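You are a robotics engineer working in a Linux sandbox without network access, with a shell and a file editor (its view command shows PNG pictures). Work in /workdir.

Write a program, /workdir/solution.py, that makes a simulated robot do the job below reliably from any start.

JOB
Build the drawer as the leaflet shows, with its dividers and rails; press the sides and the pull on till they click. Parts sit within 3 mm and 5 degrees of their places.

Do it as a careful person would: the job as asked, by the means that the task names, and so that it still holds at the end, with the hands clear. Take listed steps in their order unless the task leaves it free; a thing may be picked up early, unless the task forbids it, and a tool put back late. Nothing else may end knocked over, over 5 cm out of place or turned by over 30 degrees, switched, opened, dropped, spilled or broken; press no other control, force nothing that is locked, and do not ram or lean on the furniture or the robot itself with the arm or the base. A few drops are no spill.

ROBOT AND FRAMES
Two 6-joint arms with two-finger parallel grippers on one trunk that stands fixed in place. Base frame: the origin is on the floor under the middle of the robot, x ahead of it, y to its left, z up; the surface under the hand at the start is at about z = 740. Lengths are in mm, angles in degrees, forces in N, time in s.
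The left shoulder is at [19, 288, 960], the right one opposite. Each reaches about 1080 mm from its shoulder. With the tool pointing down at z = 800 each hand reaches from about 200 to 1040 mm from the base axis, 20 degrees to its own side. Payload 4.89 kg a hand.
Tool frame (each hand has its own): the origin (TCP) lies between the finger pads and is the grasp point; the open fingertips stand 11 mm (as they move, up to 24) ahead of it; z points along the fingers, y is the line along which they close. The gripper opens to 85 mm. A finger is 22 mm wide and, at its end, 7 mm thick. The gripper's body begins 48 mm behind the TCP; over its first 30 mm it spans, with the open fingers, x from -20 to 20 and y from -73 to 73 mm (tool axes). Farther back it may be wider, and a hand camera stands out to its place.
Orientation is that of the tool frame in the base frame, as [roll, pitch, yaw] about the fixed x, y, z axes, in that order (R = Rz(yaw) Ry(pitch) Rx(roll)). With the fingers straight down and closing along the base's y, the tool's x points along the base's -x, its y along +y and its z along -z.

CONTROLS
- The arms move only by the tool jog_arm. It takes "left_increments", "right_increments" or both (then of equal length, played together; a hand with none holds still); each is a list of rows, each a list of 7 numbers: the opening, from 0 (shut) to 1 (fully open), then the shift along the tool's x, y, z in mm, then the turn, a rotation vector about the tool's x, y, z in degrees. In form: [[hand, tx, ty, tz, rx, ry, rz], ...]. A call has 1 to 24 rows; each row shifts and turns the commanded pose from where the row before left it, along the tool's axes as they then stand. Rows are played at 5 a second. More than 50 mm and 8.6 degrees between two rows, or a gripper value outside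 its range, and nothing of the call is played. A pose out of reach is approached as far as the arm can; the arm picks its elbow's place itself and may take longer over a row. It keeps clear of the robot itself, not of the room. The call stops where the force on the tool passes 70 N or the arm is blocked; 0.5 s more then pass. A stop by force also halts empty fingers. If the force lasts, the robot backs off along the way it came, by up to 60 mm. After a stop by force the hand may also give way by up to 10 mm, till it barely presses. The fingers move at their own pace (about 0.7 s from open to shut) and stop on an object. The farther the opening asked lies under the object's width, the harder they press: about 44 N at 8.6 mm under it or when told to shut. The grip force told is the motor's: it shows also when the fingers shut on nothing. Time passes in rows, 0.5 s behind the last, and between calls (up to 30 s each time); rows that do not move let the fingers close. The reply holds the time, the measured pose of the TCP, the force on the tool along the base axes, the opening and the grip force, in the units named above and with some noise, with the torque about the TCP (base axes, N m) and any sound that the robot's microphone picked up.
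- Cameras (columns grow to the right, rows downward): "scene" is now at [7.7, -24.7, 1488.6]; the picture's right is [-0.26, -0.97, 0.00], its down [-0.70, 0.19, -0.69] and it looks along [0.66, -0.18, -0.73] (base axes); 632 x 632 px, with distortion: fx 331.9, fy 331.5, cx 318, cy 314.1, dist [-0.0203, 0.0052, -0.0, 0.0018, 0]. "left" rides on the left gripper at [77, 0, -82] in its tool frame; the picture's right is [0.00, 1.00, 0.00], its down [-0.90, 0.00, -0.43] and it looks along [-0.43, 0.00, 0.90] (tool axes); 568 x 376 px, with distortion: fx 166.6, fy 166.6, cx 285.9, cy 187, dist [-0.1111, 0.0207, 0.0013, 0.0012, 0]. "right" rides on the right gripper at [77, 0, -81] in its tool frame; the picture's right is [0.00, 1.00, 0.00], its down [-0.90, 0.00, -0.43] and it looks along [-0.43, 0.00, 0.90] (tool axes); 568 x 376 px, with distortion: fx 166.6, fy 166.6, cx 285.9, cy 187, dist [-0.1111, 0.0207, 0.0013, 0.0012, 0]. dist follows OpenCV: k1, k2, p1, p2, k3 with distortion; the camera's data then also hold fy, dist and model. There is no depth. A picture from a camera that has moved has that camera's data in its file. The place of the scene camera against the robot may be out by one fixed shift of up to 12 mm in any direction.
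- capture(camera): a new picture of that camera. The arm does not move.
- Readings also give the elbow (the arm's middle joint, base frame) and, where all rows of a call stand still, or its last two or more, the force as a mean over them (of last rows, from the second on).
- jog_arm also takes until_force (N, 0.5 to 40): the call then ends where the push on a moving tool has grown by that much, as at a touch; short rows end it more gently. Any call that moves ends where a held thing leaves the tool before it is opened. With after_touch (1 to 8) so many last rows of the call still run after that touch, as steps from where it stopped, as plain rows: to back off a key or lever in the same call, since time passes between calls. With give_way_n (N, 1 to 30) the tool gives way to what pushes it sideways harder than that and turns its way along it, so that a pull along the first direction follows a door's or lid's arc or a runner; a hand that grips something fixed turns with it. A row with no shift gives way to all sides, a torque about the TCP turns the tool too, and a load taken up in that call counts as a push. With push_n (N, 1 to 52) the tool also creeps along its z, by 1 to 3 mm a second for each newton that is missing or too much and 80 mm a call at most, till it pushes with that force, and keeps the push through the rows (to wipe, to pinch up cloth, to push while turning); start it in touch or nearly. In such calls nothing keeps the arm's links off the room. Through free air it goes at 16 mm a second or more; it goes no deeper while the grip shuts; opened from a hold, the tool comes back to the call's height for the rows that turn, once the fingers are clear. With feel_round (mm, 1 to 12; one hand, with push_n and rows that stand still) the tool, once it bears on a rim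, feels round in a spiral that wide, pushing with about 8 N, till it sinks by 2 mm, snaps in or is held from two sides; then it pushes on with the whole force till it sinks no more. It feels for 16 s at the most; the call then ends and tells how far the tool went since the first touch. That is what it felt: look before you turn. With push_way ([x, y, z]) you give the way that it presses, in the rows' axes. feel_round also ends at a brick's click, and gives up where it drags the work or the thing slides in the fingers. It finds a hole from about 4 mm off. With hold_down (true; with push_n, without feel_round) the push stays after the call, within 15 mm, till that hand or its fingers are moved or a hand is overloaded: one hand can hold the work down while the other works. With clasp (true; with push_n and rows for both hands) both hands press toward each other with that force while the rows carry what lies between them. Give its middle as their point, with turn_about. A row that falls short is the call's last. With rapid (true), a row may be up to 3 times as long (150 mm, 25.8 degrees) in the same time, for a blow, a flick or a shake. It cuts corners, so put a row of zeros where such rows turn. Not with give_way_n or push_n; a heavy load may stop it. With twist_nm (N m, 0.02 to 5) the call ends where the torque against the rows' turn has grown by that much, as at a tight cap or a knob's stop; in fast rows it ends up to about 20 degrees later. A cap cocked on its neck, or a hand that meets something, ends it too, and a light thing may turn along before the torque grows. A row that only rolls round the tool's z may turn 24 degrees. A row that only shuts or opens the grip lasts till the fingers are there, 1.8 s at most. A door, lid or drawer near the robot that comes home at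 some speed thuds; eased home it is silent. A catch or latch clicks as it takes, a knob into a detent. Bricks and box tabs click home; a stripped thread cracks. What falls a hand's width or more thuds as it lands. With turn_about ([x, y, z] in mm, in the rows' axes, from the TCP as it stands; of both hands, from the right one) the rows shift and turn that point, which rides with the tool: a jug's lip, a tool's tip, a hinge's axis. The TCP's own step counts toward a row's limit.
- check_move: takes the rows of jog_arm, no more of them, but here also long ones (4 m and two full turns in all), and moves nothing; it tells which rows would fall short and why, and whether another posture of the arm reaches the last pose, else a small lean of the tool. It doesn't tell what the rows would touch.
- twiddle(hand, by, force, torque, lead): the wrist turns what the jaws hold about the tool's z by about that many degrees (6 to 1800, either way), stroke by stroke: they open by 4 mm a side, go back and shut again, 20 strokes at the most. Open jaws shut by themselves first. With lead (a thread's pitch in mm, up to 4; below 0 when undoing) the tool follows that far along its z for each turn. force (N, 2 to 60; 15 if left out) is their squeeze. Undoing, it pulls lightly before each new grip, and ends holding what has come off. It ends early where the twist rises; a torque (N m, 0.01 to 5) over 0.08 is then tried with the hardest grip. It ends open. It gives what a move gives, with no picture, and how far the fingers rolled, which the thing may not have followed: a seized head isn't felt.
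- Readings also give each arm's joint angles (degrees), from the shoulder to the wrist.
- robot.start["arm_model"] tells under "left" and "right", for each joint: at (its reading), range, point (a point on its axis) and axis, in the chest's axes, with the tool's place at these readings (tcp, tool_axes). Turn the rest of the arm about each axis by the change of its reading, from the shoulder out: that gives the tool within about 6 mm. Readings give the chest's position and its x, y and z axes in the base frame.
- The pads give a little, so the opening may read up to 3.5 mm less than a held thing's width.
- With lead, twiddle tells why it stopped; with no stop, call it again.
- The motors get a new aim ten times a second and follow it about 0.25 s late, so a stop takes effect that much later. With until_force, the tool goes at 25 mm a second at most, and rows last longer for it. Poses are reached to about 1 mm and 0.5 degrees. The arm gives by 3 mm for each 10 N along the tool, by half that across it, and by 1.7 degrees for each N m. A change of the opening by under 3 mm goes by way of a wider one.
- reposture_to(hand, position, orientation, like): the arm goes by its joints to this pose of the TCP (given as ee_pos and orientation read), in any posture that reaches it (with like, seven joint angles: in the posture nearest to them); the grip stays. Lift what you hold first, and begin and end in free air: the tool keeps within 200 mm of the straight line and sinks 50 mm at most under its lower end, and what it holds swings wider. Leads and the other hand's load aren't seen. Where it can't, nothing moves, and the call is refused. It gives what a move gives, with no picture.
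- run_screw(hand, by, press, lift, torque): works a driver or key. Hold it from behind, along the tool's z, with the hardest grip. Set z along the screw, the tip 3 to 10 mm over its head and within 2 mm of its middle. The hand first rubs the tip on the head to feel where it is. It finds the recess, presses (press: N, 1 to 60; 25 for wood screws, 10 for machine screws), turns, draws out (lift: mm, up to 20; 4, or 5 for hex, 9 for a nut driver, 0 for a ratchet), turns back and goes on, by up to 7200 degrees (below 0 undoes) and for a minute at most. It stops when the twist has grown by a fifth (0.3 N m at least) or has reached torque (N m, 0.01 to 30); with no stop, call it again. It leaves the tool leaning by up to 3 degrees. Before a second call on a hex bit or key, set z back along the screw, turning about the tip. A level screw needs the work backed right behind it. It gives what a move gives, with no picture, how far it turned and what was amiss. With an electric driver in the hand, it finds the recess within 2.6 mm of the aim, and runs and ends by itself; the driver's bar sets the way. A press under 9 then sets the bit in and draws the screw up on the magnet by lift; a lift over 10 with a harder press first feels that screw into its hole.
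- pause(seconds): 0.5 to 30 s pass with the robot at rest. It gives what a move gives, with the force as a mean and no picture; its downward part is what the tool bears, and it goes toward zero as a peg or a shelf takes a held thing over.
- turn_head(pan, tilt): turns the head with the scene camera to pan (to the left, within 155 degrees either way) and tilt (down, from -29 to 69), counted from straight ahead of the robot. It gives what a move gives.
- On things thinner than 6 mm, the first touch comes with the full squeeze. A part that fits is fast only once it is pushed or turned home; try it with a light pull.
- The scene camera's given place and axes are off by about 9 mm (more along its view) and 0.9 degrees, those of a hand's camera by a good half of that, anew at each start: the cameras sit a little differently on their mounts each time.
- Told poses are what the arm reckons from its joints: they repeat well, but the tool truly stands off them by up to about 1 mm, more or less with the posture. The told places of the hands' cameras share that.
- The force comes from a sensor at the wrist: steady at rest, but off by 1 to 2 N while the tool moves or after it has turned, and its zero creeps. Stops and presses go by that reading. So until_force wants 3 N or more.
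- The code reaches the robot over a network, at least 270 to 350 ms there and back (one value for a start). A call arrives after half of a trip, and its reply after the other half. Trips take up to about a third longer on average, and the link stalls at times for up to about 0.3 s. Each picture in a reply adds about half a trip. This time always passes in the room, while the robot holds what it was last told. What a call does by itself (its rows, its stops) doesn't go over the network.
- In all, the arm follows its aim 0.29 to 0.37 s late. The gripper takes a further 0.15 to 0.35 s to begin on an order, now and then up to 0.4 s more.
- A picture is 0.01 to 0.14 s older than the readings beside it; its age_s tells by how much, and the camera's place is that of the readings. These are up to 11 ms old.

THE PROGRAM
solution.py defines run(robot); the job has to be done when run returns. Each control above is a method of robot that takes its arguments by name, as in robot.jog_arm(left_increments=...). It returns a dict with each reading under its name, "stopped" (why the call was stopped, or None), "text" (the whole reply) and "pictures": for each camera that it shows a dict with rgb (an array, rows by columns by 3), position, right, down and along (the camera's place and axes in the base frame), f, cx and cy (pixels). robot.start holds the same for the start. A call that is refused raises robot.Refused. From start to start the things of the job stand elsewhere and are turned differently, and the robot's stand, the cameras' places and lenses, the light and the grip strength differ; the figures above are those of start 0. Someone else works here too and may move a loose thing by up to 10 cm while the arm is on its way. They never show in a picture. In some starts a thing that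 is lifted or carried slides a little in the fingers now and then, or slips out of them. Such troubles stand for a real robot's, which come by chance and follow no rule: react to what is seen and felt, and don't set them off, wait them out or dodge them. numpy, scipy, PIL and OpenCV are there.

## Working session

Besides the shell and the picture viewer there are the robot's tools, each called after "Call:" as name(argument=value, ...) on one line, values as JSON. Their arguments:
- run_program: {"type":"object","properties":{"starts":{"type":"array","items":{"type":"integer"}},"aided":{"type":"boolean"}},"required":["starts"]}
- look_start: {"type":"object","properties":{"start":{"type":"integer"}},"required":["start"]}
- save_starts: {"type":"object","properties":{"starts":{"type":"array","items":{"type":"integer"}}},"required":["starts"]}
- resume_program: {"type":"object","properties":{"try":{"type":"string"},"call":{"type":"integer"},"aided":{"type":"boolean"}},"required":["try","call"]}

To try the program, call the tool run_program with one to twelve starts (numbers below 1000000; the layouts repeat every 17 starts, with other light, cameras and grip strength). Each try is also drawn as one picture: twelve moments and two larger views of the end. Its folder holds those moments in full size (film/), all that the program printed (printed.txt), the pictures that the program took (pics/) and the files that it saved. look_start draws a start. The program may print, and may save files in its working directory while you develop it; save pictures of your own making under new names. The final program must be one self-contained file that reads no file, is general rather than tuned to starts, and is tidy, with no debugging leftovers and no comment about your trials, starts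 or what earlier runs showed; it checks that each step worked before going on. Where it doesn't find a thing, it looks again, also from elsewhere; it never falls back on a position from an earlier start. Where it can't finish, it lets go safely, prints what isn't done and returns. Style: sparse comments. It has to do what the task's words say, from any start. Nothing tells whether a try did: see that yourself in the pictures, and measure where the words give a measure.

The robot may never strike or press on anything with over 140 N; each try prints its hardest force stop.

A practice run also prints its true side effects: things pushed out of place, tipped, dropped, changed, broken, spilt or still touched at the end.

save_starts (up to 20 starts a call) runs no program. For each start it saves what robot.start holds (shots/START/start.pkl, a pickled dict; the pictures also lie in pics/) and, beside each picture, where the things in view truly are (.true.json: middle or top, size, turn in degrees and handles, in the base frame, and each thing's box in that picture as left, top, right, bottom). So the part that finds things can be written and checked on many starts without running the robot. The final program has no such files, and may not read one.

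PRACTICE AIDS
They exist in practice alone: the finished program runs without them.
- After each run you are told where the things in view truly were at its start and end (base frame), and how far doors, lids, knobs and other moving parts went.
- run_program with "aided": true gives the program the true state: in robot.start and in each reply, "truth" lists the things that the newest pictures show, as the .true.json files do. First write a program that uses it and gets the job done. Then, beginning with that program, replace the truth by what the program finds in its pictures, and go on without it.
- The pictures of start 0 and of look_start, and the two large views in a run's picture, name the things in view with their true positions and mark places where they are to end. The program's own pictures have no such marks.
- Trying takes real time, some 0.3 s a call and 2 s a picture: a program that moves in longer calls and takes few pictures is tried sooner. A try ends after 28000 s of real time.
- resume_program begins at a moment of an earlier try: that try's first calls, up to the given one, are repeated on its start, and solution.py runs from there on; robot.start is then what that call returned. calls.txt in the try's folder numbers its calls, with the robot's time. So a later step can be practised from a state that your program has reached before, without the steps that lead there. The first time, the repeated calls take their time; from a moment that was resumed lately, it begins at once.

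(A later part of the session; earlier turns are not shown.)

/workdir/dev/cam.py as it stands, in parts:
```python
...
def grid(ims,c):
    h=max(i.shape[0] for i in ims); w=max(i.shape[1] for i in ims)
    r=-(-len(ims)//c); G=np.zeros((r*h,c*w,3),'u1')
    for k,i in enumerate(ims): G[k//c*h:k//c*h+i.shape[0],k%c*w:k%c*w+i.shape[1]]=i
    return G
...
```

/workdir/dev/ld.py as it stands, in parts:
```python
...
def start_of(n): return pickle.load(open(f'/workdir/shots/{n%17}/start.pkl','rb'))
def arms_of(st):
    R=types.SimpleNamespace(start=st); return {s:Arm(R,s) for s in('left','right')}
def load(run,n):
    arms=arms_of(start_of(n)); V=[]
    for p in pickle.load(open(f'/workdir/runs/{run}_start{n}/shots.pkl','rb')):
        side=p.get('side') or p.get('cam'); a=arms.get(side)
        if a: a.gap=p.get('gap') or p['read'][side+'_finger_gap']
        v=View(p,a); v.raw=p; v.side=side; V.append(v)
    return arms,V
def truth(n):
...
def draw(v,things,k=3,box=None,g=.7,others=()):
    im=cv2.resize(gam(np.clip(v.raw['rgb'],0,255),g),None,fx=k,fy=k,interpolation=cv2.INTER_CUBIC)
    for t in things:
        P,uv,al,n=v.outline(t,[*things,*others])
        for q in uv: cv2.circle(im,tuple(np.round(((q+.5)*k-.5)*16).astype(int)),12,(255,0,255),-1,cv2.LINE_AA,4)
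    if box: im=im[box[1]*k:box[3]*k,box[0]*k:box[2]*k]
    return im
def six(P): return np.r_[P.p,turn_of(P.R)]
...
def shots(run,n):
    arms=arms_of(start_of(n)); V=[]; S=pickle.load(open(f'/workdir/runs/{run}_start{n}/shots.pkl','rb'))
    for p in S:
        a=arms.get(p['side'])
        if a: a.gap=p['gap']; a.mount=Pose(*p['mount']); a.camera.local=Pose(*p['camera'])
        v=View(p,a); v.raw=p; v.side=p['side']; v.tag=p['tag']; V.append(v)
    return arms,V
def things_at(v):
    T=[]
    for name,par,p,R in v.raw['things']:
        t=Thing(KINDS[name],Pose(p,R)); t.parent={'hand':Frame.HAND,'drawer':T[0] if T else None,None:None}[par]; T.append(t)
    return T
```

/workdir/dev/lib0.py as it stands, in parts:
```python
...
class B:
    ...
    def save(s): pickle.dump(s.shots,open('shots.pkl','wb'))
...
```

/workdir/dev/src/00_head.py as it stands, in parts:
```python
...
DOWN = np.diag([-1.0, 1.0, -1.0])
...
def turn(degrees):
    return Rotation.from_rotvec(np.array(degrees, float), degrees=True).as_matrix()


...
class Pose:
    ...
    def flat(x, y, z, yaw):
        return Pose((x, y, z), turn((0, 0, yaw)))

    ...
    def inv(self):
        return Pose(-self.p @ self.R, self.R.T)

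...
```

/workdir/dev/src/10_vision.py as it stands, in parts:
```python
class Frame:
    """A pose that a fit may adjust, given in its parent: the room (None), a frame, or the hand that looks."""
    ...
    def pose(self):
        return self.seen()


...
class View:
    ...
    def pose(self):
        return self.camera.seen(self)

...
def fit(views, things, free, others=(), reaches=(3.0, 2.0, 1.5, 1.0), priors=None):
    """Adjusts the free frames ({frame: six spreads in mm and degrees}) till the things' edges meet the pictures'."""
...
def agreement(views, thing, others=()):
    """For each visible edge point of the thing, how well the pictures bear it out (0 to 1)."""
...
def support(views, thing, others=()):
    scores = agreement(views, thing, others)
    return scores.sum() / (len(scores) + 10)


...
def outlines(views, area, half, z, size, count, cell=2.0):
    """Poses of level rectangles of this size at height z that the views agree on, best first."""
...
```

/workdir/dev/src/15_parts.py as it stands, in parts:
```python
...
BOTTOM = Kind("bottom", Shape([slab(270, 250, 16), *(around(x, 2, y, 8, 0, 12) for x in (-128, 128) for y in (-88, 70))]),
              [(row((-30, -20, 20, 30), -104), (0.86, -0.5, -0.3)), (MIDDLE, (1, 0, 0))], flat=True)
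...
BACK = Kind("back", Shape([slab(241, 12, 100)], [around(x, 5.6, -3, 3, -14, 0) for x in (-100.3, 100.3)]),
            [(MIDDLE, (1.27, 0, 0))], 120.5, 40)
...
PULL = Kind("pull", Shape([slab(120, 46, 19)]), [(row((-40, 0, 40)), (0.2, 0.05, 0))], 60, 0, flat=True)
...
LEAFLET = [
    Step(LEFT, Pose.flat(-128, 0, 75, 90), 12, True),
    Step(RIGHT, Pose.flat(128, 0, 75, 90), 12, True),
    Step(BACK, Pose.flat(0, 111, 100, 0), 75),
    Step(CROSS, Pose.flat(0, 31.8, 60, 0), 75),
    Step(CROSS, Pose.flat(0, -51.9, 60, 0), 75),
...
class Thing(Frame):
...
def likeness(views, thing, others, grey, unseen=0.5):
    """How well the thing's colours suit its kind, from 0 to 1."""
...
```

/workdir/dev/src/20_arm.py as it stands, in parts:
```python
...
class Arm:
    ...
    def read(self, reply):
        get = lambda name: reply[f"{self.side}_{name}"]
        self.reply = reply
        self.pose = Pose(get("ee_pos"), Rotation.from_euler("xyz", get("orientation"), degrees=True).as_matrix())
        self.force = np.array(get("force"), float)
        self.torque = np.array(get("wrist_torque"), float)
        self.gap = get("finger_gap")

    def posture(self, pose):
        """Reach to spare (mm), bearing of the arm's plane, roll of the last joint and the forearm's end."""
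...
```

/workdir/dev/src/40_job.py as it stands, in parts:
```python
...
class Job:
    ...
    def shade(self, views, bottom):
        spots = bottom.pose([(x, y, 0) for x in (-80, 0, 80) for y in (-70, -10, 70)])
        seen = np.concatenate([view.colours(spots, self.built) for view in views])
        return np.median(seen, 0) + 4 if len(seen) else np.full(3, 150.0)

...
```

```bash
cd /workdir && cat dev/ld.py dev/lg.sh dev/t4.py dev/t6.py
```

```text
import sys,glob,pickle,json,time,types,numpy as np,cv2
sys.path.insert(0,'/workdir/dev')
from cam import save,grid,gam,ruled
np.set_printoptions(suppress=True,linewidth=200,precision=2)
for f in sorted(glob.glob('/workdir/dev/src/[0-8]*.py')): exec(compile(open(f).read(),f,'exec'))
def start_of(n): return pickle.load(open(f'/workdir/shots/{n%17}/start.pkl','rb'))
def arms_of(st):
    R=types.SimpleNamespace(start=st); return {s:Arm(R,s) for s in('left','right')}
def load(run,n):
    arms=arms_of(start_of(n)); V=[]
    for p in pickle.load(open(f'/workdir/runs/{run}_start{n}/shots.pkl','rb')):
        side=p.get('side') or p.get('cam'); a=arms.get(side)
        if a: a.gap=p.get('gap') or p['read'][side+'_finger_gap']
        v=View(p,a); v.raw=p; v.side=side; V.append(v)
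    return arms,V
def truth(n):
    T=[]
    for t in json.load(open(f'/workdir/shots/{n%17}/pics/000_scene.true.json'))['things']:
        c=t['centre']; top=t['foot_top_z'][1]; y=t['yaw']; nm=t['name']
        P=Pose.flat(c[0],c[1],top,y)
        if nm=='drawer bottom': T.append(Thing(BOTTOM,P.raised(-12)))
        if nm=='drawer back': T.append(Thing(BACK,P))
        if nm=='drawer front': T.append(Thing(FRONT,P*Pose((0,-8,0))))
        if nm=='cross divider': T.append(Thing(CROSS,P))
        if nm=='long divider': T.append(Thing(LONG,P))
        if nm=='gallery rail': T.append(Thing(RAIL,P*Pose.flat(0,0,0,90)))
        if nm=='edge pull': T.append(Thing(PULL,P))
        if nm=='left drawer side': T.append(Thing(LEFT,P*Pose.flat(-3,0,0,90)))
        if nm=='right drawer side': T.append(Thing(RIGHT,P*Pose.flat(3,0,0,90)))
    return T
def draw(v,things,k=3,box=None,g=.7,others=()):
    im=cv2.resize(gam(np.clip(v.raw['rgb'],0,255),g),None,fx=k,fy=k,interpolation=cv2.INTER_CUBIC)
    for t in things:
        P,uv,al,n=v.outline(t,[*things,*others])
        for q in uv: cv2.circle(im,tuple(np.round(((q+.5)*k-.5)*16).astype(int)),12,(255,0,255),-1,cv2.LINE_AA,4)
    if box: im=im[box[1]*k:box[3]*k,box[0]*k:box[2]*k]
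    return im
def six(P): return np.r_[P.p,turn_of(P.R)]
def calibrated(run,n):
    arms,V=load(run,n)
    for s in('left','right'):
        W=[v for v in V if v.side==s][:6]; a=arms[s]; b=truth(n)[0]
        if W: fit(W,[b],{b:(10,10,0,0,0,3),a.camera:(4,4,6,.5,.5,.5)},reaches=(9,6,4,3,2,1.5,1))
    return arms,V,b
def dims(jobs,make,x,reaches=(3,2,1.5,1,1),sig=1.5):
    """jobs: (views, thing, free, others); make(**x) -> Shape, or list of Shapes matching jobs"""
    names=list(x); x0=np.array([x[k] for k in names],float); x=x0.copy()
    def shapes(x):
        s=make(**dict(zip(names,x))); return s if isinstance(s,list) else [s]*len(jobs)
    for reach in reaches:
        S=shapes(x); D=[]
        for k in range(len(x)):
            for e in(1e-3,-1e-3):
                S2=shapes(x+e*np.eye(len(x))[k])
                if all(len(a.points)==len(b.points) for a,b in zip(S,S2)):break
            Dk=[]
            for a,b in zip(S,S2):
                from scipy.spatial import cKDTree
                d,i=cKDTree(b.points).query(a.points); Dk.append(np.where(d[:,None]<.01,(b.points[i]-a.points)/e,0))
            D.append(Dk)
        A=np.eye(len(x))/sig**2; g=-(x-x0)/sig**2
        for j,(W,t,free,others) in enumerate(jobs):
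            t.shape=S[j]
            if free: fit(W,[t],free,others,reaches=(reach,))
            from scipy.spatial import cKDTree
            tree=cKDTree(t.shape.points)
            for v in W:
                P,uv,al,n=v.outline(t,others)
                if not len(P): continue
                off,cl=v.edges(uv,al,n,reach); i=tree.query(t.seen(v).inv()(P))[1]
                J=np.stack([((v.project(P+.1*D[k][j][i]@t.seen(v).R.T)-uv)*n).sum(1)/.1 for k in range(len(x))],1)
                w=cl/(1+(2*off/reach)**2)**2
                A+=J.T@(J*w[:,None]); g+=J.T@(w*off)
        x=x+np.linalg.solve(A,g)
    sd=np.sqrt(np.diag(np.linalg.inv(A)))*.5
    print('  '.join(f'{k}={v:.2f}({s:.2f})' for k,v,s in zip(names,x,sd)))
    for j,S in zip(jobs,shapes(x)): j[1].shape=S
KINDS={k.name:k for k in (BOTTOM,*PARTS)}
def shots(run,n):
    arms=arms_of(start_of(n)); V=[]; S=pickle.load(open(f'/workdir/runs/{run}_start{n}/shots.pkl','rb'))
    for p in S:
        a=arms.get(p['side'])
        if a: a.gap=p['gap']; a.mount=Pose(*p['mount']); a.camera.local=Pose(*p['camera'])
        v=View(p,a); v.raw=p; v.side=p['side']; v.tag=p['tag']; V.append(v)
    return arms,V
def things_at(v):
    T=[]
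    for name,par,p,R in v.raw['things']:
        t=Thing(KINDS[name],Pose(p,R)); t.parent={'hand':Frame.HAND,'drawer':T[0] if T else None,None:None}[par]; T.append(t)
    return T
sed -E -e 's/(left|right) joints allow a turn[^/]*//; s/stopped in row/row/; s/\{.until_force.: /{/; s/the force on the tool changed by as much as was asked.*/FORCE/; s/\((left|right) hand\)://; s/  */ /g; s/\[ /[/g; s/ \]/]/g; s/array//; s/ sway \[[^]]*\]//' /workdir/runs/$1/log.txt | cut -c1-${2:-200}
exec(open('/workdir/dev/ld.py').read())
BEN={0:(812,-228,0),1:(830,-210,0),2:(820,-210,0),3:(840,-170,0),4:(860,-220,-1),5:(850,-160,1),6:(900,-150,0),7:(895,-205,0),8:(900,-275,0)}
for n in range(17):
    arms=list(arms_of(start_of(n)).values()); T=truth(n); b=T[0]
    if n in BEN:
        for a in arms: a.bench=Thing(BENCH,Pose.flat(*BEN[n][:2],740,BEN[n][2]+90))
    out=[];t0=time.time()
    for st in LEAFLET:
        L=[t for t in T if t.kind is st.kind and t.parent is None]
        if not L: out.append('??'); continue
        h=plan(st,L,arms,b,T)
        if h is None: out.append('NONE'); t=L[0]; t.parent=b; t.local=st.place; continue
        y,l=yaw_and_lean(h.grip); out.append('%s%d/%d%s'%(h.arm.side[0],(h.grip*Pose((0,0,12))).p[0],round(l[0]),('/r%d'%l[1] if abs(l[1])>1 else '')+{20:'',16:'*',13:'**'}[round(h.gap-st.kind.shape.size[1])]))
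        h.thing.parent=b; h.thing.local=h.place
    print(n,' '.join(out),round(time.time()-t0))
exec(open('/workdir/dev/ld.py').read())
for run,n in [('011',0)]+[('010',n) for n in(1,2,3,4,5,6,8)]:
    arms,V=(shots if run=='011' else load)(run,n); j=Job(types.SimpleNamespace(start=start_of(n))); b=truth(n)[0]
    for W in(V[:1],V[1:7],V[11:17]):
        if not W: continue
        t=j.find_bottom(W,b.pose,(230,230),5. if len(W)==1 else 3.)
        print(n,t and six(b.pose.inv()*t.pose)[[0,1,5]].round(),t and round(likeness(W,t,[],j.shade(W,t),0),2),end=' | ')
    print()
```

```bash
cd /workdir && sh dev/lg.sh 013_start0 170 | tail -90 | cut -c1-170
```

```text
 there True #44 [669.6 38.2 809. -169.1] [0.55 0.45 0.68] like 0.79
 jog 121 r 13 {10} [649.9 34.5 801.7] F [0.2 0. 0.2] T [0.01 0.04 -0.02] gap 28.1 
take cross divider True right grip [20. 0. -8.] (180.0, ([0., 0.])) gap 28.0 8.0 held [20.08 0. 7.4 0. -0. -180.] F [-0.1 0.4 -1.2] call 123 21s
 line #45 drawer [688.1 -220.4 756. -85.8] s 0.53 0.54 held [20.5 0.65 7.31 -0.05 -0. 179.72] off [-2.9 53.61 -159.03 -0.08 0.19 0.8] seat z 809.8
 line #46 drawer [688.1 -220.2 756. -85.8] s 0.51 0.57 held [20.3 0.77 7.23 -0.08 0. 179.72] off [0.43 0.15 -99.99 -0.04 0.25 -0.13] seat z 810.0
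 line #47 drawer [688. -220. 756. -85.8] s 0.53 0.58 held [20.38 0.8 7.11 -0.14 0. 179.74] off [0.32 -0.02 -82.16 0.11 -0.24 -0.13] seat z 810.0
 jog 131 r 24 {12} [722.7 -239.8 828.6] F [-0.7 -0.3 -0.9] T [-0.01 -0.09 -0.02] gap 8.0 
 jog 132 r 9 {12} [722.8 -239.7 808.5] F [-1.5 -0.5 5.1] T [0.05 0.05 -0.11] gap 8.0 
set cross divider None call 136 31s
 there True #50 [661. 83.4 809. -169.1] [0.53 0.54] like 0.20
 there True #51 [660.9 83.4 809. -169.1] [0.53 0.54 0.69] like 0.60
 jog 143 r 13 {10} [641.2 79.8 801.7] F [0.3 -0.5 0.] T [0.07 0.01 -0.01] gap 28.1 
take cross divider True right grip [20. 0. -8.] (180.0, ([0., 0.])) gap 28.0 8.0 held [20.09 0. 7.07 0.16 0. 180.] F [0.4 -0.1 -0.8] call 145 18s
 line #52 drawer [688.3 -220.8 756. -85.9] s 0.52 0.56 held [20.23 0.62 6.98 0.11 -0. 179.73] off [-1.81 -48.36 -158.48 0.11 0.31 0.38] seat z 809.9
 line #53 drawer [688.1 -220.3 756. -85.9] s 0.44 0.57 held [20.21 0.63 6.89 0.07 -0. 179.67] off [0.15 -0.55 -100.15 0.11 -0.36 -0.02] seat z 809.8
 line #54 drawer [688.1 -220.1 756. -85.9] s 0.43 0.57 held [19.89 0.6 6.85 0.06 -0. 179.66] off [0.17 -0.22 -82.39 -0.02 0.12 -0.02] seat z 809.7
 jog 153 r 24 {12} [638.8 -245.4 828.4] F [-0.7 0.1 0.1] T [-0.03 -0.08 -0.03] gap 8.0 
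 jog 154 r 9 {12} [639. -245.2 808.6] F [-1.5 -1.1 7.5] T [0.07 0.12 -0.08] gap 8.0 
set cross divider None call 158 32s
 there True #57 [652.3 128.4 809. -169.1] [0.57 0.56] like 0.19
 there True #58 [652.1 128.6 809. -169.] [0.58 0.54 0.7] like 0.29
 jog 165 r 13 {10} [633.3 125. 800.4] F [0.1 -0.2 0.1] T [0.02 0.02 0.] gap 27.6 
take long divider True right grip [20. 0. -8.] (180.0, ([0., 0.])) gap 28.0 8.0 held [19.16 0. 8.87 0.31 -0. -180.] F [0.6 -0.4 -0.3] call 167 18s
 line #59 drawer [687.7 -220.1 756. -85.8] s 0.54 0.47 held [19.51 0.67 8.84 -0.32 -0. 179.75] off [2.06 -49.42 -159.75 -0.31 -0.22 0.25] seat z 807.7
 line #60 drawer [687.7 -219.8 756. -85.8] s 0.45 0.37 held [19.64 0.84 8.85 -0.32 -0. 179.72] off [0.33 -0.05 -124.9 0.16 -0.02 0.27] seat z 807.6
 line #61 drawer [687.6 -219.6 756. -85.8] s 0.50 0.47 held [19.47 0.86 8.91 -0.29 -0. 179.75] off [0.32 -0.07 -107.07 0.16 0.01 -0.26] seat z 807.7
 jog 175 r 24 {12} [655.5 -182.3 851.6] F [-0.2 0. -0.4] T [0. 0. 0.01] gap 8.0 
 jog 176 r 19 {12} [655.8 -182.7 807.1] F [-1.3 -0.1 6.6] T [-0.05 -0.17 -0.02] gap 8.0 
set long divider None call 180 37s
 there True #64 [643.1 173.6 809. -169.] [0.6 0.67] like 0.40
 there True #65 [643.2 173.6 809. -169.] [0.6 0.67 0.76] like 0.44
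 jog 187 r 13 {10} [624. 169.3 800.9] F [-0.1 -0.3 -0.2] T [0.05 -0.02 0.] gap 28.1 
take long divider True right grip [20. 0. -8.] (180.0, ([0., 0.])) gap 28.0 8.0 held [19.63 0. 8.34 0.16 -0. -180.] F [0.1 -0.2 -1.3] call 189 17s
 line #66 drawer [687.6 -220.3 756. -85.8] s 0.54 0.50 held [20.1 0.7 8.33 -0.17 -0. 179.74] off [-1.67 51.03 -159.41 -0.17 0.06 0.09] seat z 807.8
 line #67 drawer [687.8 -220.3 756. -85.8] s 0.50 0.45 held [20.08 0.71 8.33 -0.16 -0. 179.72] off [0.21 0.25 -124.03 -0.2 0.04 0.09] seat z 808.2
 line #68 drawer [687.7 -220.3 756. -85.8] s 0.49 0.51 held [20.07 0.69 8.38 -0.13 -0. 179.71] off [0.01 0.13 -107.34 -0.01 -0.38 -0.38] seat z 808.2
 jog 197 r 24 {12} [661. -263.7 852.4] F [0.3 0.3 -0.6] T [-0.04 -0.01 0.02] gap 8.0 
 jog 198 r 19 {12} [661.1 -263.5 807.7] F [-2.5 -0.6 8.5] T [0.02 0.21 0.01] gap 8.0 
set long divider None call 202 46s
 there True #71 [763.4 -602.8 883. -5.4] [0.49 0.7] like 0.93
 there True #72 [763.5 -602.7 883. -5.3] [0.48 0.71 0.6] like 0.99
 jog 209 r 13 {10} [753.2 -601.2 874.8] F [0.4 -0.8 -0.2] T [0.11 0.04 0.02] gap 38.4 
take front True right grip [-10. 0. -8.] (0.0, ([0., 0.])) gap 38.0 18.0 held [10.47 0. 8.26 0. 0.2 0.] F [0.6 0.1 -5.3] call 211 21s
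 line #73 drawer [687.9 -220.6 756. -85.9] s 0.00 0.45 held [10.41 0.36 8.18 -0. 0.14 -0.12] off [-0.18 48.28 -145.72 -0.04 0.02 -0.27] seat z 867.8
 line #74 drawer [687.5 -220.8 756. -85.9] s 0.00 0.49 held [10.08 0.54 8.14 -0. 0.11 -0.18] off [0.6 0.29 -113.85 0.18 -0.41 0.34] seat z 868.2
 line #75 drawer [687.4 -220.8 756. -85.9] s 0.00 0.49 held [10.11 0.55 7.99 -0. 0.01 -0.2] off [0. 0.61 -96.04 0.06 0.05 -0.13] seat z 868.3
 jog 219 r 24 {12} [553.5 -220.1 900.7] F [0.4 0.4 -5.1] T [-0.01 0.07 0.] gap 18.0 
 jog 220 r 15 {12} [553.6 -220.3 866.3] F [0. 0.9 -0.3] T [-0.25 -0.11 0.06] gap 18.0 
set front None call 224 48s
 there True #78 [871.7 -65. 758. -98.9] [0.74 0.61] like 0.53
 there True #79 [871.9 -64.7 758. -98.8] [0.72 0.64 0.7] like 0.61
 jog 231 r 13 {10} [875.6 -54.6 767.] F [0.4 0. 0.1] T [-0.03 0.07 0.01] gap 30.0 
take rail True right grip [-10. 0. 9.] (0.0, ([0., 0.])) gap 30.0 10.0 held [10.54 0. -9.11 0. 0.1 0.] F [0.5 -0.6 -0.6] call 233 20s
 line #80 drawer [687.4 -220.7 756. -85.9] s 0.32 0.43 held [10.06 -0. -9.05 0. 0.12 -0.1] off [-0.82 -49.81 -85.33 -0.1 0.53 0.19] seat z 869.1
 line #81 drawer [687.5 -220.8 756. -85.8] s 0.26 0.38 held [9.81 -0.05 -9.06 -0. 0.13 -0.14] off [0.44 0.37 -58.93 0.16 -0.31 -0.09] seat z 869.0
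 line #82 drawer [687.6 -220.8 756. -85.8] s 0.29 0.38 held [10.39 -0.12 -9.11 -0. 0.11 -0.17] off [-0.24 0.12 -41.07 -0.02 0.11 -0.1] seat z 869.3
 jog 241 r 17 {12} [663.3 -122.4 869.1] F [-0.6 -0.8 6.6] T [0.02 0.34 -0.01] gap 10.0 
set rail None call 245 35s
 there True #85 [758.9 -406.1 758. 179.1] [0.66 0.79] like 0.58
 there True #86 [758.9 -406.2 758. 179.1] [0.65 0.79 0.51] like 0.71
 jog 252 r 13 {10} [761.6 -408. 771.2] F [0.1 -0.1 0.4] T [-0.02 0.01 0.] gap 29.6 
take rail True right grip [-1.67 1.65 13.25] (-179.43967935533155, ([8.03, -7.95])) gap 30.0 10.0 held [-0.71 0. -13.72 12. -0. -179.6] F [0.1 -0.2 -1.3] call 254 21s
 line #87 drawer [687.7 -220.7 756. -85.8] s 0.41 0.51 held [-0.86 0.18 -13.79 -12.01 -0.01 179.55] off [11.26 50.4 -82.95 -0.27 -0.22 0.04] seat z 873.3
 line #88 drawer [687.7 -220.7 756. -85.8] s 0.45 0.57 held [-0.88 0.38 -13.88 -12.04 -0.01 179.54] off [8.26 -0.75 -59.12 0.21 -0.09 0.09] seat z 873.3
 line #89 drawer [687.7 -220.5 756. -85.9] s 0.39 0.54 held [-0.65 0.4 -13.95 -12.09 -0. 179.56] off [5.11 0.27 -40.31 0.25 -0.1 -0.02] seat z 873.6
 jog 262 r 17 {12} [690.5 -321.1 873.3] F [0.6 -0.3 6.5] T [-0.05 0.09 0.05] gap 10.0 
set rail None call 266 30s
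 there True #92 [870.8 -273.6 759. -92.7] [0.62 0.36] like 0.81
 there True #93 [870.8 -273.7 759. -92.8] [0.62 0.36 0.25] like 0.38
 jog 273 r 13 {10} [871.8 -273.5 773.] F [-0.5 0. -0.4] T [0.01 -0.06 -0.01] gap 66.0 
take pull True right grip [-1.67 1.65 14.76] (-179.43967935533155, ([8.03, -7.95])) gap 66.0 47.2 held [1.81 0. -14.42 12.82 -0. -179.54] F [0.3 0. -1.1] call 275 18s
 line #94 drawer [687.7 -219.9 756. -85.9] s 0.11 0.56 held [1.45 -0.03 -14.64 12.83 -0.01 -179.49] off [10.28 -49.24 -65.07 0.03 -0.18 -0.23] seat z 893.5
 line #95 drawer [687.8 -219.8 756. -85.9] s 0.00 0.58 held [1.51 -0.04 -14.89 12.84 -0.01 -179.45] off [5.23 0.37 -43. 0.01 0.23 -0.19] seat z 893.0
 line #96 drawer [688. -219.8 756. -85.9] s 0.00 0.58 held [1.5 0.01 -15.07 12.8 -0.01 -179.43] off [4.09 -0.61 -23.13 -0.09 -0.07 0.2] seat z 893.0
 jog 283 r 10 {12} [542.3 -230.8 908.3] F [0.5 0.9 1.2] T [-0.14 0.07 0.] gap 47.2 / row 6 FORCE
 line #97 drawer [687.8 -220. 756. -85.9] s 0.00 0.60 held [1.53 0.03 -15.21 12.77 -0.02 -179.41] off [2.9 0.74 -22.95 -0.03 -0.06 -0.31] seat z 893.2
 jog 287 r 10 {12} [543.3 -232.4 908.5] F [-0.4 0.2 0.7] T [-0.07 0.08 -0.02] gap 47.2 / row 6 FORCE
 line #98 drawer [688. -220. 756. -85.9] s 0.00 0.60 held [1.54 0.04 -15.29 12.73 -0.02 -179.4] off [4.25 -0.31 -23.01 -0.09 -0.03 0.17] seat z 893.4
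 jog 291 r 10 {12} [543.3 -230.5 908.5] F [-0.7 0.4 1.6] T [-0.04 0.04 -0.01] gap 47.2 / row 6 FORCE
 line #99 drawer [688. -220. 756. -85.9] s 0.00 0.61 held [1.54 0.05 -15.33 12.7 -0.02 -179.39] off [2.22 -0.08 -23.25 -0.09 -0.01 0.17] seat z 893.3
 jog 295 r 10 {12} [544.7 -231.4 908.5] F [-0.6 0.1 1.4] T [0.05 -0.01 0.03] gap 47.2 / row 6 FORCE
 line #100 drawer [688. -219.9 756. -85.9] s 0.00 0.62 held [1.54 0.08 -15.38 12.67 -0.02 -179.37] off [3.14 -0.44 -22.79 0.32 0.12 -0.21] seat z 893.4
 jog 299 r 10 {12} [542.2 -232.2 908.4] F [0.5 0.2 1.] T [-0.01 0. 0.01] gap 47.2 / row 7 FORCE
 line #101 drawer [688. -219.8 756. -85.9] s 0.00 0.60 held [1.56 0.09 -15.37 12.63 -0.02 -179.37] off [3.88 1.12 -22.74 -0.23 -0.02 0.2] seat z 893.4
 jog 303 r 10 {12} [544. -232.7 908.4] F [-0.4 -0.1 1.9] T [0.08 0.04 0.05] gap 47.2 / row 7 FORCE
 line #102 drawer [687.9 -220. 756. -85.9] s 0.00 0.61 held [1.55 0.12 -15.39 12.61 -0.02 -179.36] off [4.63 -0.98 -23.31 0.32 0.16 -0.25] seat z 893.6
 jog 307 r 10 {12} [542.5 -230.1 908.5] F [0.3 0.6 2.2] T [-0.09 0.03 -0.02] gap 47.2 / row 6 FORCE
 line #103 drawer [687.9 -219.8 756. -85.9] s 0.00 0.61 held [1.54 0.11 -15.4 12.59 -0.02 -179.36] off [1.96 0.73 -23.91 -0.23 0.05 0.19] seat z 893.3
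set_in TROUBLE the pull does not go in
END 309 calls 104 shots 929 s jog 582 capture 154
```

View /workdir/start0/pics/000_scene.png

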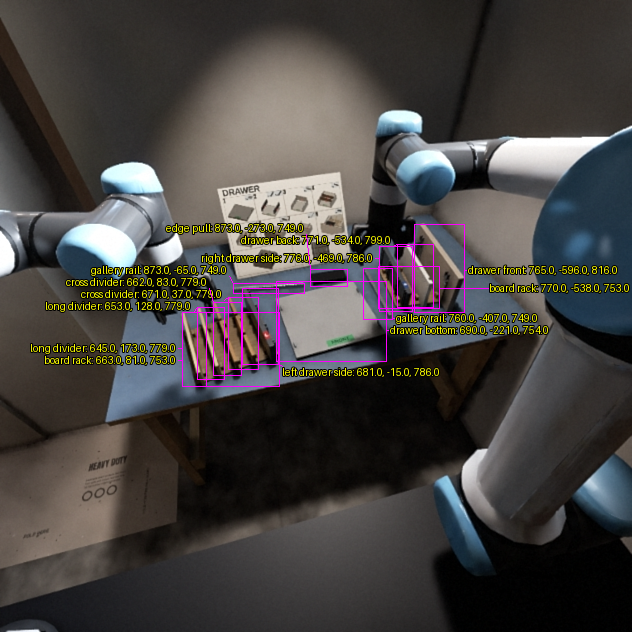

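```bash
cd /workdir && ls runs/013_start0 runs/013_start0/film; cat dev/cam.py | head -60; python3 - <<'E'
import json
for t in json.load(open('shots/0/pics/000_scene.true.json'))['things']: print(t)
d=json.load(open('shots/0/pics/000_scene.true.json')); print([k for k in d]); 
for k in d:
    if k!='things': print(k,str(d[k])[:1500])
E
```

```text
runs/013_start0:
calls.txt
film
film.png
log.txt
pics
printed.txt
shots.pkl
solution.py

runs/013_start0/film:
00_0s.png
01_21s.png
02_46s.png
03_76s.png
04_140s.png
05_177s.png
06_222s.png
07_280s.png
08_351s.png
09_437s.png
10_541s.png
11_647s.png
import numpy as np, cv2, pickle
def proj(p,X):
    X=np.asarray(X,float); d=X-p['position']
    z=d@p['along']; x=d@p['right']/z; y=d@p['down']/z
    k1,k2,p1,p2,k3=p['dist']; r2=x*x+y*y
    s=1+k1*r2+k2*r2*r2+k3*r2**3
    xd=x*s+2*p1*x*y+p2*(r2+2*x*x); yd=y*s+p1*(r2+2*y*y)+2*p2*x*y
    return np.stack([p['f']*xd+p['cx'],p['fy']*yd+p['cy']],-1),z
def rect(p,o,u,v,ur,vr,res):
    U,V=np.meshgrid(np.arange(*ur,res*np.sign(ur[1]-ur[0])),np.arange(*vr,res*np.sign(vr[1]-vr[0])))
    X=np.array(o)+U[...,None]*np.array(u)+V[...,None]*np.array(v)
    q,z=proj(p,X); q[z<1]=-1
    return cv2.remap(p['rgb'],q[...,0].astype('f4'),q[...,1].astype('f4'),cv2.INTER_LANCZOS4)
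def save(n,im): cv2.imwrite('/workdir/view/'+n+'.png',im[...,::-1] if im.ndim==3 else im)
def grid(ims,c):
    h=max(i.shape[0] for i in ims); w=max(i.shape[1] for i in ims)
    r=-(-len(ims)//c); G=np.zeros((r*h,c*w,3),'u1')
    for k,i in enumerate(ims): G[k//c*h:k//c*h+i.shape[0],k%c*w:k%c*w+i.shape[1]]=i
    return G
def gam(im,g=.6): return (255*(im/255.)**g).astype('u1')
from scipy.spatial.transform import Rotation as Rot
def tool(s,h): return np.array(s['read'][h+'_ee_pos']),Rot.from_euler('xyz',s['read'][h+'_orientation'],degrees=True).as_matrix()
def ruled(p,o,u,v,ur,vr,res,g=.6,step=10):
    im=gam(rect(p,o,u,v,ur,vr,res),g).copy()
    for a in np.arange(np.ceil(min(ur)/step)*step,max(ur),step):
        x=int(round(abs(a-ur[0])/res)); cv2.line(im,(x,0),(x,10),(255,255,0),1); cv2.putText(im,'%d'%a,(x-10,22),0,.38,(255,255,0),1)
        for b in np.arange(np.ceil(min(vr)/step)*step,max(vr),step):
            y=int(round(abs(b-vr[0])/res)); cv2.circle(im,(x,y),1,(255,60,60),-1)
    for b in np.arange(np.ceil(min(vr)/step)*step,max(vr),step):
        y=int(round(abs(b-vr[0])/res)); cv2.line(im,(0,y),(10,y),(255,255,0),1); cv2.putText(im,'%d'%b,(12,y+4),0,.38,(255,255,0),1)
    return im
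{'name': 'drawer bottom', 'centre': [690.0, -221.0, 754.0], 'size': [270.0, 250.0, 28.0], 'yaw': -86.0, 'tilt': 0, 'foot_top_z': [740.0, 768.0], 'box': [276, 281, 386, 361]}
{'name': 'drawer back', 'centre': [771.0, -534.0, 799.0], 'size': [241.0, 12.0, 100.0], 'yaw': -5.0, 'tilt': 0, 'foot_top_z': [749.0, 849.0], 'box': [397, 244, 433, 307]}
{'name': 'drawer front', 'centre': [765.0, -596.0, 816.0], 'size': [300.0, 34.0, 134.0], 'yaw': -5.0, 'tilt': 0, 'foot_top_z': [749.0, 883.0], 'box': [414, 224, 464, 312]}
{'name': 'cross divider', 'centre': [671.0, 37.0, 779.0], 'size': [241.0, 8.0, 60.0], 'yaw': 11.0, 'tilt': 0, 'foot_top_z': [749.0, 809.0], 'box': [228, 297, 258, 369]}
{'name': 'long divider', 'centre': [653.0, 128.0, 779.0], 'size': [228.0, 8.0, 60.0], 'yaw': 11.0, 'tilt': 0, 'foot_top_z': [749.0, 809.0], 'box': [197, 307, 224, 379]}
{'name': 'cross divider', 'centre': [662.0, 83.0, 779.0], 'size': [241.0, 8.0, 60.0], 'yaw': 11.0, 'tilt': 0, 'foot_top_z': [749.0, 809.0], 'box': [213, 302, 241, 375]}
{'name': 'long divider', 'centre': [645.0, 173.0, 779.0], 'size': [228.0, 8.0, 60.0], 'yaw': 11.0, 'tilt': 0, 'foot_top_z': [749.0, 809.0], 'box': [182, 312, 206, 386]}
{'name': 'gallery rail', 'centre': [873.0, -65.0, 749.0], 'size': [10.0, 237.0, 18.0], 'yaw': 171.0, 'tilt': 0, 'foot_top_z': [740.0, 758.0], 'box': [233, 283, 304, 293]}
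{'name': 'gallery rail', 'centre': [760.0, -407.0, 749.0], 'size': [10.0, 237.0, 18.0], 'yaw': -91.0, 'tilt': 0, 'foot_top_z': [740.0, 758.0], 'box': [363, 268, 392, 319]}
{'name': 'left drawer side', 'centre': [681.0, -15.0, 786.0], 'size': [20.0, 250.0, 75.0], 'yaw': -79.0, 'tilt': 0, 'foot_top_z': [749.0, 824.0], 'box': [242, 288, 278, 364]}
{'name': 'right drawer side', 'centre': [776.0, -469.0, 786.0], 'size': [20.0, 250.0, 75.0], 'yaw': -95.0, 'tilt': 0, 'foot_top_z': [749.0, 824.0], 'box': [379, 246, 412, 311]}
{'name': 'edge pull', 'centre': [873.0, -273.0, 749.0], 'size': [120.0, 46.0, 19.0], 'yaw': -92.0, 'tilt': 0, 'foot_top_z': [740.0, 759.0], 'box': [310, 269, 347, 286]}
{'name': 'board rack', 'centre': [663.0, 81.0, 753.0], 'size': [232.0, 200.0, 27.0], 'yaw': -79.0, 'tilt': 0, 'foot_top_z': [740.0, 767.0], 'box': [182, 312, 279, 386]}
{'name': 'board rack', 'centre': [770.0, -538.0, 753.0], 'size': [176.0, 200.0, 27.0], 'yaw': -95.0, 'tilt': 0, 'foot_top_z': [740.0, 767.0], 'box': [378, 266, 439, 308]}
['time_s', 'things']
time_s 0.0
```

```bash
cd /workdir && cat > /tmp/a.py <<'E'
exec(open('/workdir/dev/ld.py').read())
arms,V=shots('013',0)
ims=[]
for i in (93,94,96,103):
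    v=V[i]; T=things_at(v)
    ims.append(draw(v,[],2,(100,0,470,376),.55))
save('a',grid(ims,2))
E
python3 /tmp/a.py; ls view | head -50; cat runs/013_start0/printed.txt | tail -40 | cut -c1-300
```

```text
a.png
b.png
c.png
the pull does not go in
```

View /workdir/view/a.png

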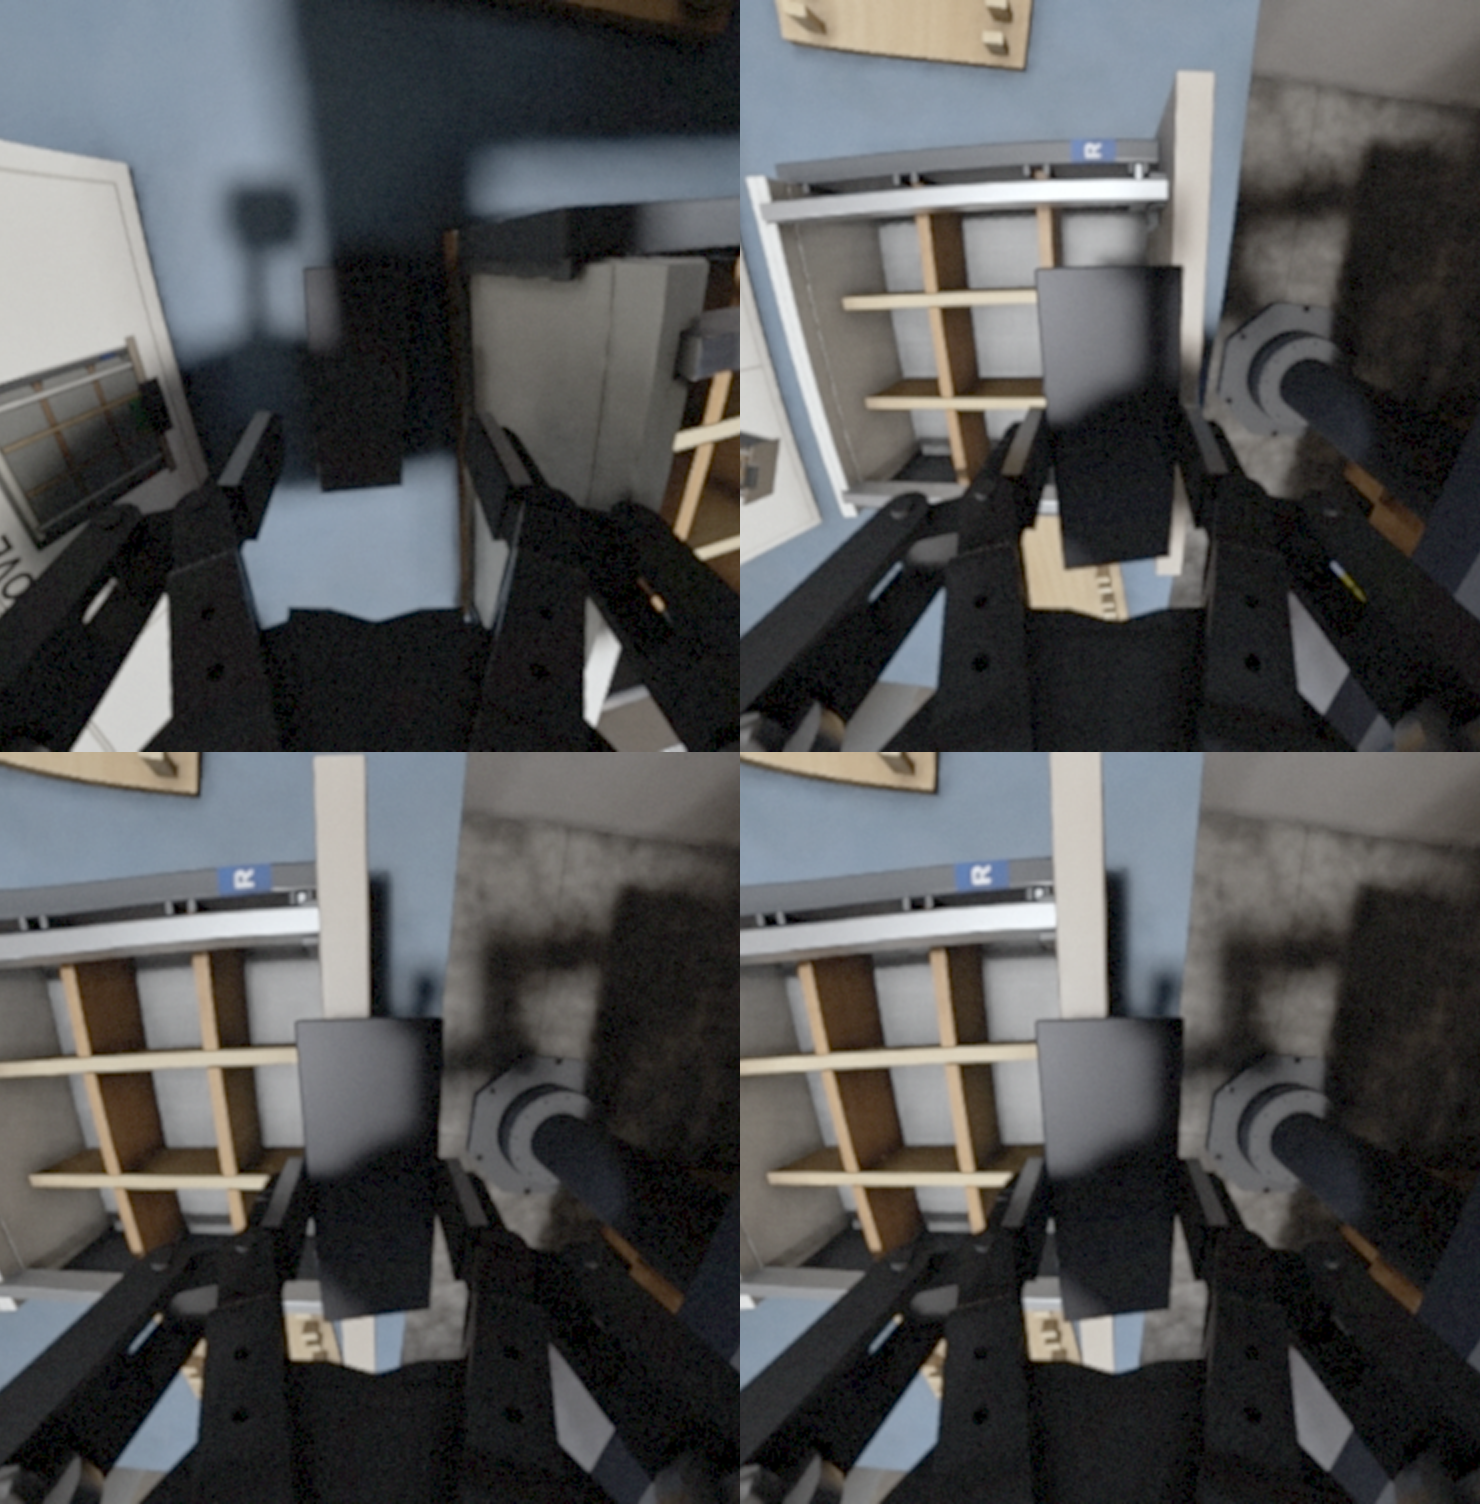

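```bash
cd /workdir && head -5 runs/013_start0/calls.txt | cut -c1-150; tail -2 runs/013_start0/calls.txt | cut -c1-150; cat > /tmp/a.py <<'E'
exec(open('/workdir/dev/ld.py').read())
arms,V=shots('013',0)
rng=np.random.default_rng(0)
last=None
for i,v in enumerate(V):
    if v.tag!='line_up': continue
    T=things_at(v); t=[t for t in T if t.parent is Frame.HAND][0]
    if V[i-1].tag!='line_up': P0=t.local
    if V[i-1].tag=='line_up' and V[i-2].tag=='line_up' and V[i-3].tag=='line_up': continue
    t.local=P0
    fit([v],[t],{t:(5,0.6,5,(5 if t.kind is PULL else .1),5,0.3)},reaches=(4,2.5,1.5,1,1))
    print(i,t.kind.name[:6],six(P0.inv()*t.local),'%.2f'%support([v],t))
E
python3 /tmp/a.py; cat > /tmp/b.py <<'E'
exec(open('/workdir/dev/ld.py').read())
n=2
arms=list(arms_of(start_of(n)).values()); T=truth(n); b=T[0]
t=[t for t in T if t.kind is BACK][0]
print(start_of(2)['arm_model']['left']['range'])
for a in arms:
  for way in (0,180):
    g=Pose((0,0,-8),turn((0,0,way))@DOWN)
    print(a.side,way,np.array(a.posture(t.pose*g)[:3]),np.array(a.posture(b.pose*LEAFLET[2].place*g)[:3]),t.pose.p)
E
python3 /tmp/b.py
```

```text
1 3.2 s jog_arm
2 5.7 s jog_arm
3 6.0 s capture
4 13.3 s jog_arm
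5 13.6 s capture
308 646.5 s jog_arm
309 646.7 s capture
24 left s [ 1.78  0.74 -3.66  0.   -0.16 -0.22] 0.51
25 left s [ 2.08  0.77 -4.22  0.01  0.47 -0.22] 0.45
26 left s [ 1.8   0.83 -3.83  0.    0.13 -0.26] 0.46
31 right  [ 0.62  0.21  4.16 -0.01 -0.14  0.01] 0.49
32 right  [ 0.38  0.1   1.67 -0.   -0.32  0.  ] 0.46
33 right  [ 0.19  0.19  2.56 -0.   -0.88 -0.07] 0.47
38 back [-0.58  0.7  -1.18  0.   -0.62 -0.27] 0.59
39 back [-0.18  0.8  -0.81  0.   -0.01 -0.22] 0.55
40 back [-0.13  0.8   0.27  0.   -0.45 -0.29] 0.53
45 cross  [ 0.53 -0.71 -0.82 -0.    0.86 -0.31] 0.59
46 cross  [ 0.66 -0.76 -0.81  0.    0.82 -0.27] 0.59
47 cross  [ 0.32 -0.74 -0.61 -0.    0.69 -0.28] 0.59
52 cross  [ 0.52 -0.62 -0.3  -0.    0.74 -0.29] 0.60
53 cross  [ 0.59 -0.62 -0.41 -0.    0.83 -0.31] 0.59
54 cross  [ 0.59 -0.64 -0.29 -0.    0.49 -0.29] 0.58
59 long d [-0.41 -0.66 -0.4  -0.   -0.28 -0.25] 0.46
60 long d [-0.11 -0.73  0.46 -0.   -0.88 -0.26] 0.42
61 long d [-0.76 -0.74  0.18 -0.   -0.68 -0.26] 0.46
66 long d [-0.63 -0.69 -0.32 -0.   -0.42 -0.26] 0.50
67 long d [-0.36 -0.67 -0.34  0.   -0.   -0.27] 0.45
68 long d [-0.73 -0.69 -0.1  -0.   -0.58 -0.27] 0.53
73 front [-0.61  0.55 -1.95  0.   -0.19 -0.16] 0.53
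74 front [-0.34  0.32  1.56 -0.   -0.47 -0.09] 0.46
75 front [-0.59  0.43  0.28 -0.   -0.56 -0.21] 0.47
80 rail [-1.33  0.09 -1.55  0.   -0.19 -0.13] 0.42
81 rail [-0.92  0.05 -0.97  0.    0.3  -0.09] 0.39
82 rail [-1.66  0.13 -2.01  0.   -0.84 -0.13] 0.39
87 rail [ 2.8  -0.19 -2.12 -0.    1.15 -0.12] 0.58
88 rail [ 3.02 -0.24 -1.75 -0.    1.55 -0.12] 0.62
89 rail [ 3.33 -0.24 -1.71 -0.    2.08 -0.08] 0.60
94 pull [ 0.47  0.03 -0.94  1.57  0.15  0.04] 0.57
95 pull [ 0.45 -0.02 -1.04  1.11 -0.33  0.03] 0.62
96 pull [ 0.05 -0.03 -1.16  0.67 -0.63  0.03] 0.49
[[-170.0, 170.0], [-95.0, 112.0], [0.0, 0.0], [2.0, 164.0], [-66.0, 273.0], [-170.0, 170.0], [-175.0, 175.0]]
left 0 [-251.73  -49.48   32.48] [ -19.08  -40.11 -137.89] [ 713. -550.  849.]
left 180 [-251.73  -49.48 -147.52] [-19.08 -40.11  42.11] [ 713. -550.  849.]
right 0 [251.38 -22.88   5.88] [ 277.81    0.64 -178.64] [ 713. -550.  849.]
right 180 [ 251.38  -22.88 -174.12] [277.81   0.64   1.36] [ 713. -550.  849.]
```

```bash
cd /workdir && cat > /tmp/a.py <<'E'
exec(open('/workdir/dev/ld.py').read())
arms,V=shots('013',0)
ims=[]
for i in (94,96,103):
    v=V[i]; T=things_at(v); t=[t for t in T if t.parent is Frame.HAND][0]
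    if i==94: P0=t.local
    for r in (-10,-7,-4,0,4,8):
        t.local=P0*Pose((0,0,-9))*Pose(R=turn((r,0,0)))*Pose((0,0,9))
        fit([v],[t],{t:(3,2,3,5,3,1)},reaches=(4,2.5,1.5,1,1))
        print(i,r,six(P0.inv()*t.local),'%.2f %.1f'%(support([v],t),(agreement([v],t)-.3).sum()))
        if i==96 and r in(-7,0,8): ims.append(draw(v,[t],3,(220,110,350,300),.45))
save('a',grid(ims,3))
E
python3 /tmp/a.py
```

```text
94 -10 [ -1.16   0.83   0.1  -12.25  -1.24   0.58] 0.43 8.0
94 -7 [ 0.42  0.79  0.81 -8.13  0.7   0.17] 0.52 14.8
94 -4 [ 0.5  -0.08 -0.75 -4.82 -0.54  0.84] 0.59 24.9
94 0 [ 0.52 -1.12 -0.67  6.92 -0.42  0.91] 0.70 33.8
94 4 [ 0.52 -1.17 -0.61  7.7  -0.49  0.89] 0.69 33.4
94 8 [ 0.11 -1.17 -0.74  8.04 -0.72  0.87] 0.69 22.5
96 -10 [  0.17   0.6    0.34 -10.6   -1.24   0.45] 0.53 14.5
96 -7 [ 0.35  0.63  0.22 -7.96 -0.38  0.15] 0.58 22.4
96 -4 [ 0.15  0.03 -1.17 -4.43 -1.06  0.59] 0.55 16.6
96 0 [ 0.15 -0.95 -0.88  6.22 -0.65  0.76] 0.68 22.5
96 4 [ 0.03 -1.08 -0.71  7.74 -0.78  0.75] 0.70 23.0
96 8 [-0.07 -1.11 -0.69  8.25 -0.87  0.73] 0.71 24.7
103 -10 [  0.19   0.59   0.29 -10.68  -1.27   0.37] 0.55 15.4
103 -7 [ 0.37  0.58  0.03 -7.84 -0.43  0.14] 0.59 23.0
103 -4 [ 0.14  0.05 -1.15 -4.38 -1.    0.48] 0.56 16.9
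103 0 [ 0.28 -0.98 -0.84  6.21 -0.61  0.69] 0.67 20.5
103 4 [ 0.13 -1.09 -0.69  7.66 -0.74  0.68] 0.70 23.1
103 8 [ 0.02 -1.11 -0.67  8.1  -0.83  0.65] 0.70 23.1
```

View /workdir/view/a.png

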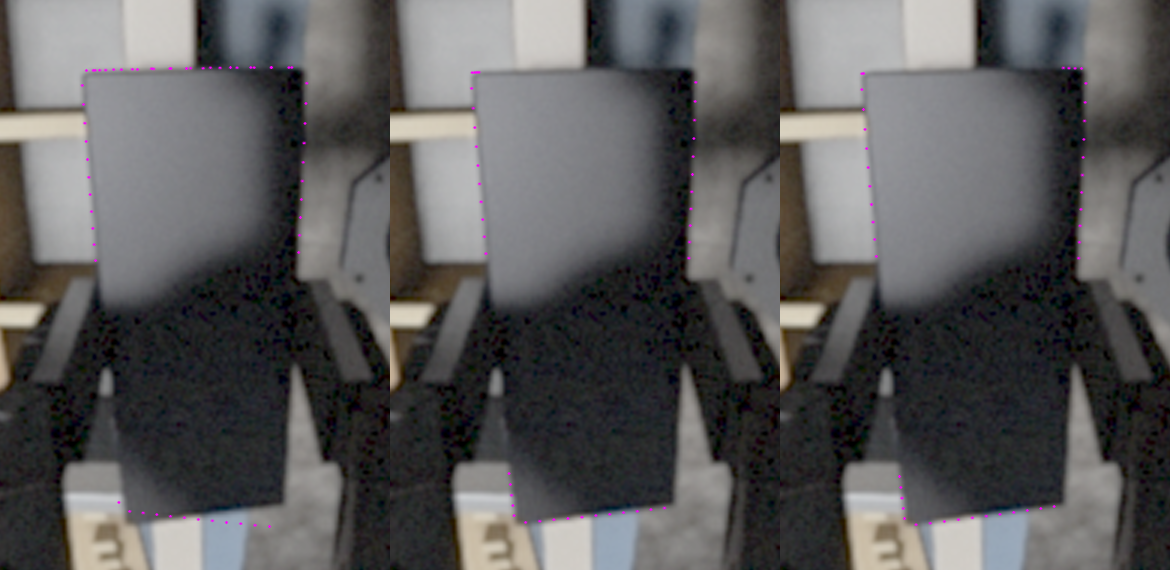

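```bash
cd /workdir && cat runs/013_start5/log.txt | cut -c1-200; cat > /tmp/a.py <<'E'
exec(open('/workdir/dev/ld.py').read())
arms,V=shots('013',5); v=V[0]
j=Job(types.SimpleNamespace(start=start_of(5))); b=truth(5)[0]; print(b.pose.p,b.pose.yaw)
T=[]
for pose in outlines([v],Pose.flat(850,-160,740,91),(500,340),756,BOTTOM.shape.size,12,5.):
    ways=[Thing(BOTTOM, pose * Pose.flat(0, 0, 0, yaw)) for yaw in (0, 90, 180, 270)]
    print(pose.p,round(pose.yaw),np.array([likeness([v], t, [], j.shade([v], t), 0.0) for t in ways]))
    T.append(ways[0])
save('a',draw(v,T[:1],3,(120,180,520,420)))
E
python3 /tmp/a.py
```

```text
overview TROUBLE the drawer's bottom is nowhere to be seen
END 3 calls 1 shots 9 s jog 3 capture 3
[ 642. -121.  756.] 89.99999999999999
[ 659.42 -128.32  756.  ] 91 [0.17 0.03 0.02 0.02]
[729.35 162.94 756.  ] 175 [0.07 0.02 0.03 0.02]
[658.63 -83.33 756.  ] 91 [0.06 0.04 0.02 0.03]
[654.88 131.64 756.  ] -179 [0.01 0.   0.01 0.02]
[ 660.2  -173.31  756.  ] 91 [0.06 0.02 0.02 0.04]
[657.85 -38.33 756.  ] 91 [0.02 0.02 0.02 0.02]
[ 660.99 -218.31  756.  ] 91 [0.02 0.02 0.02 0.04]
[ 776.91 -556.34  756.  ] -155 [0.02 0.03 0.02 0.03]
[ 836.46 -530.29  756.  ] -158 [0.   0.02 0.01 0.02]
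[774.43 158.73 756.  ] 175 [0.03 0.03 0.03 0.  ]
[1110.83 -205.45  756.  ] -95 [0.03 0.02 0.02 0.02]
[1119.17 -110.29  756.  ] -95 [0.03 0.02 0.02 0.02]
```

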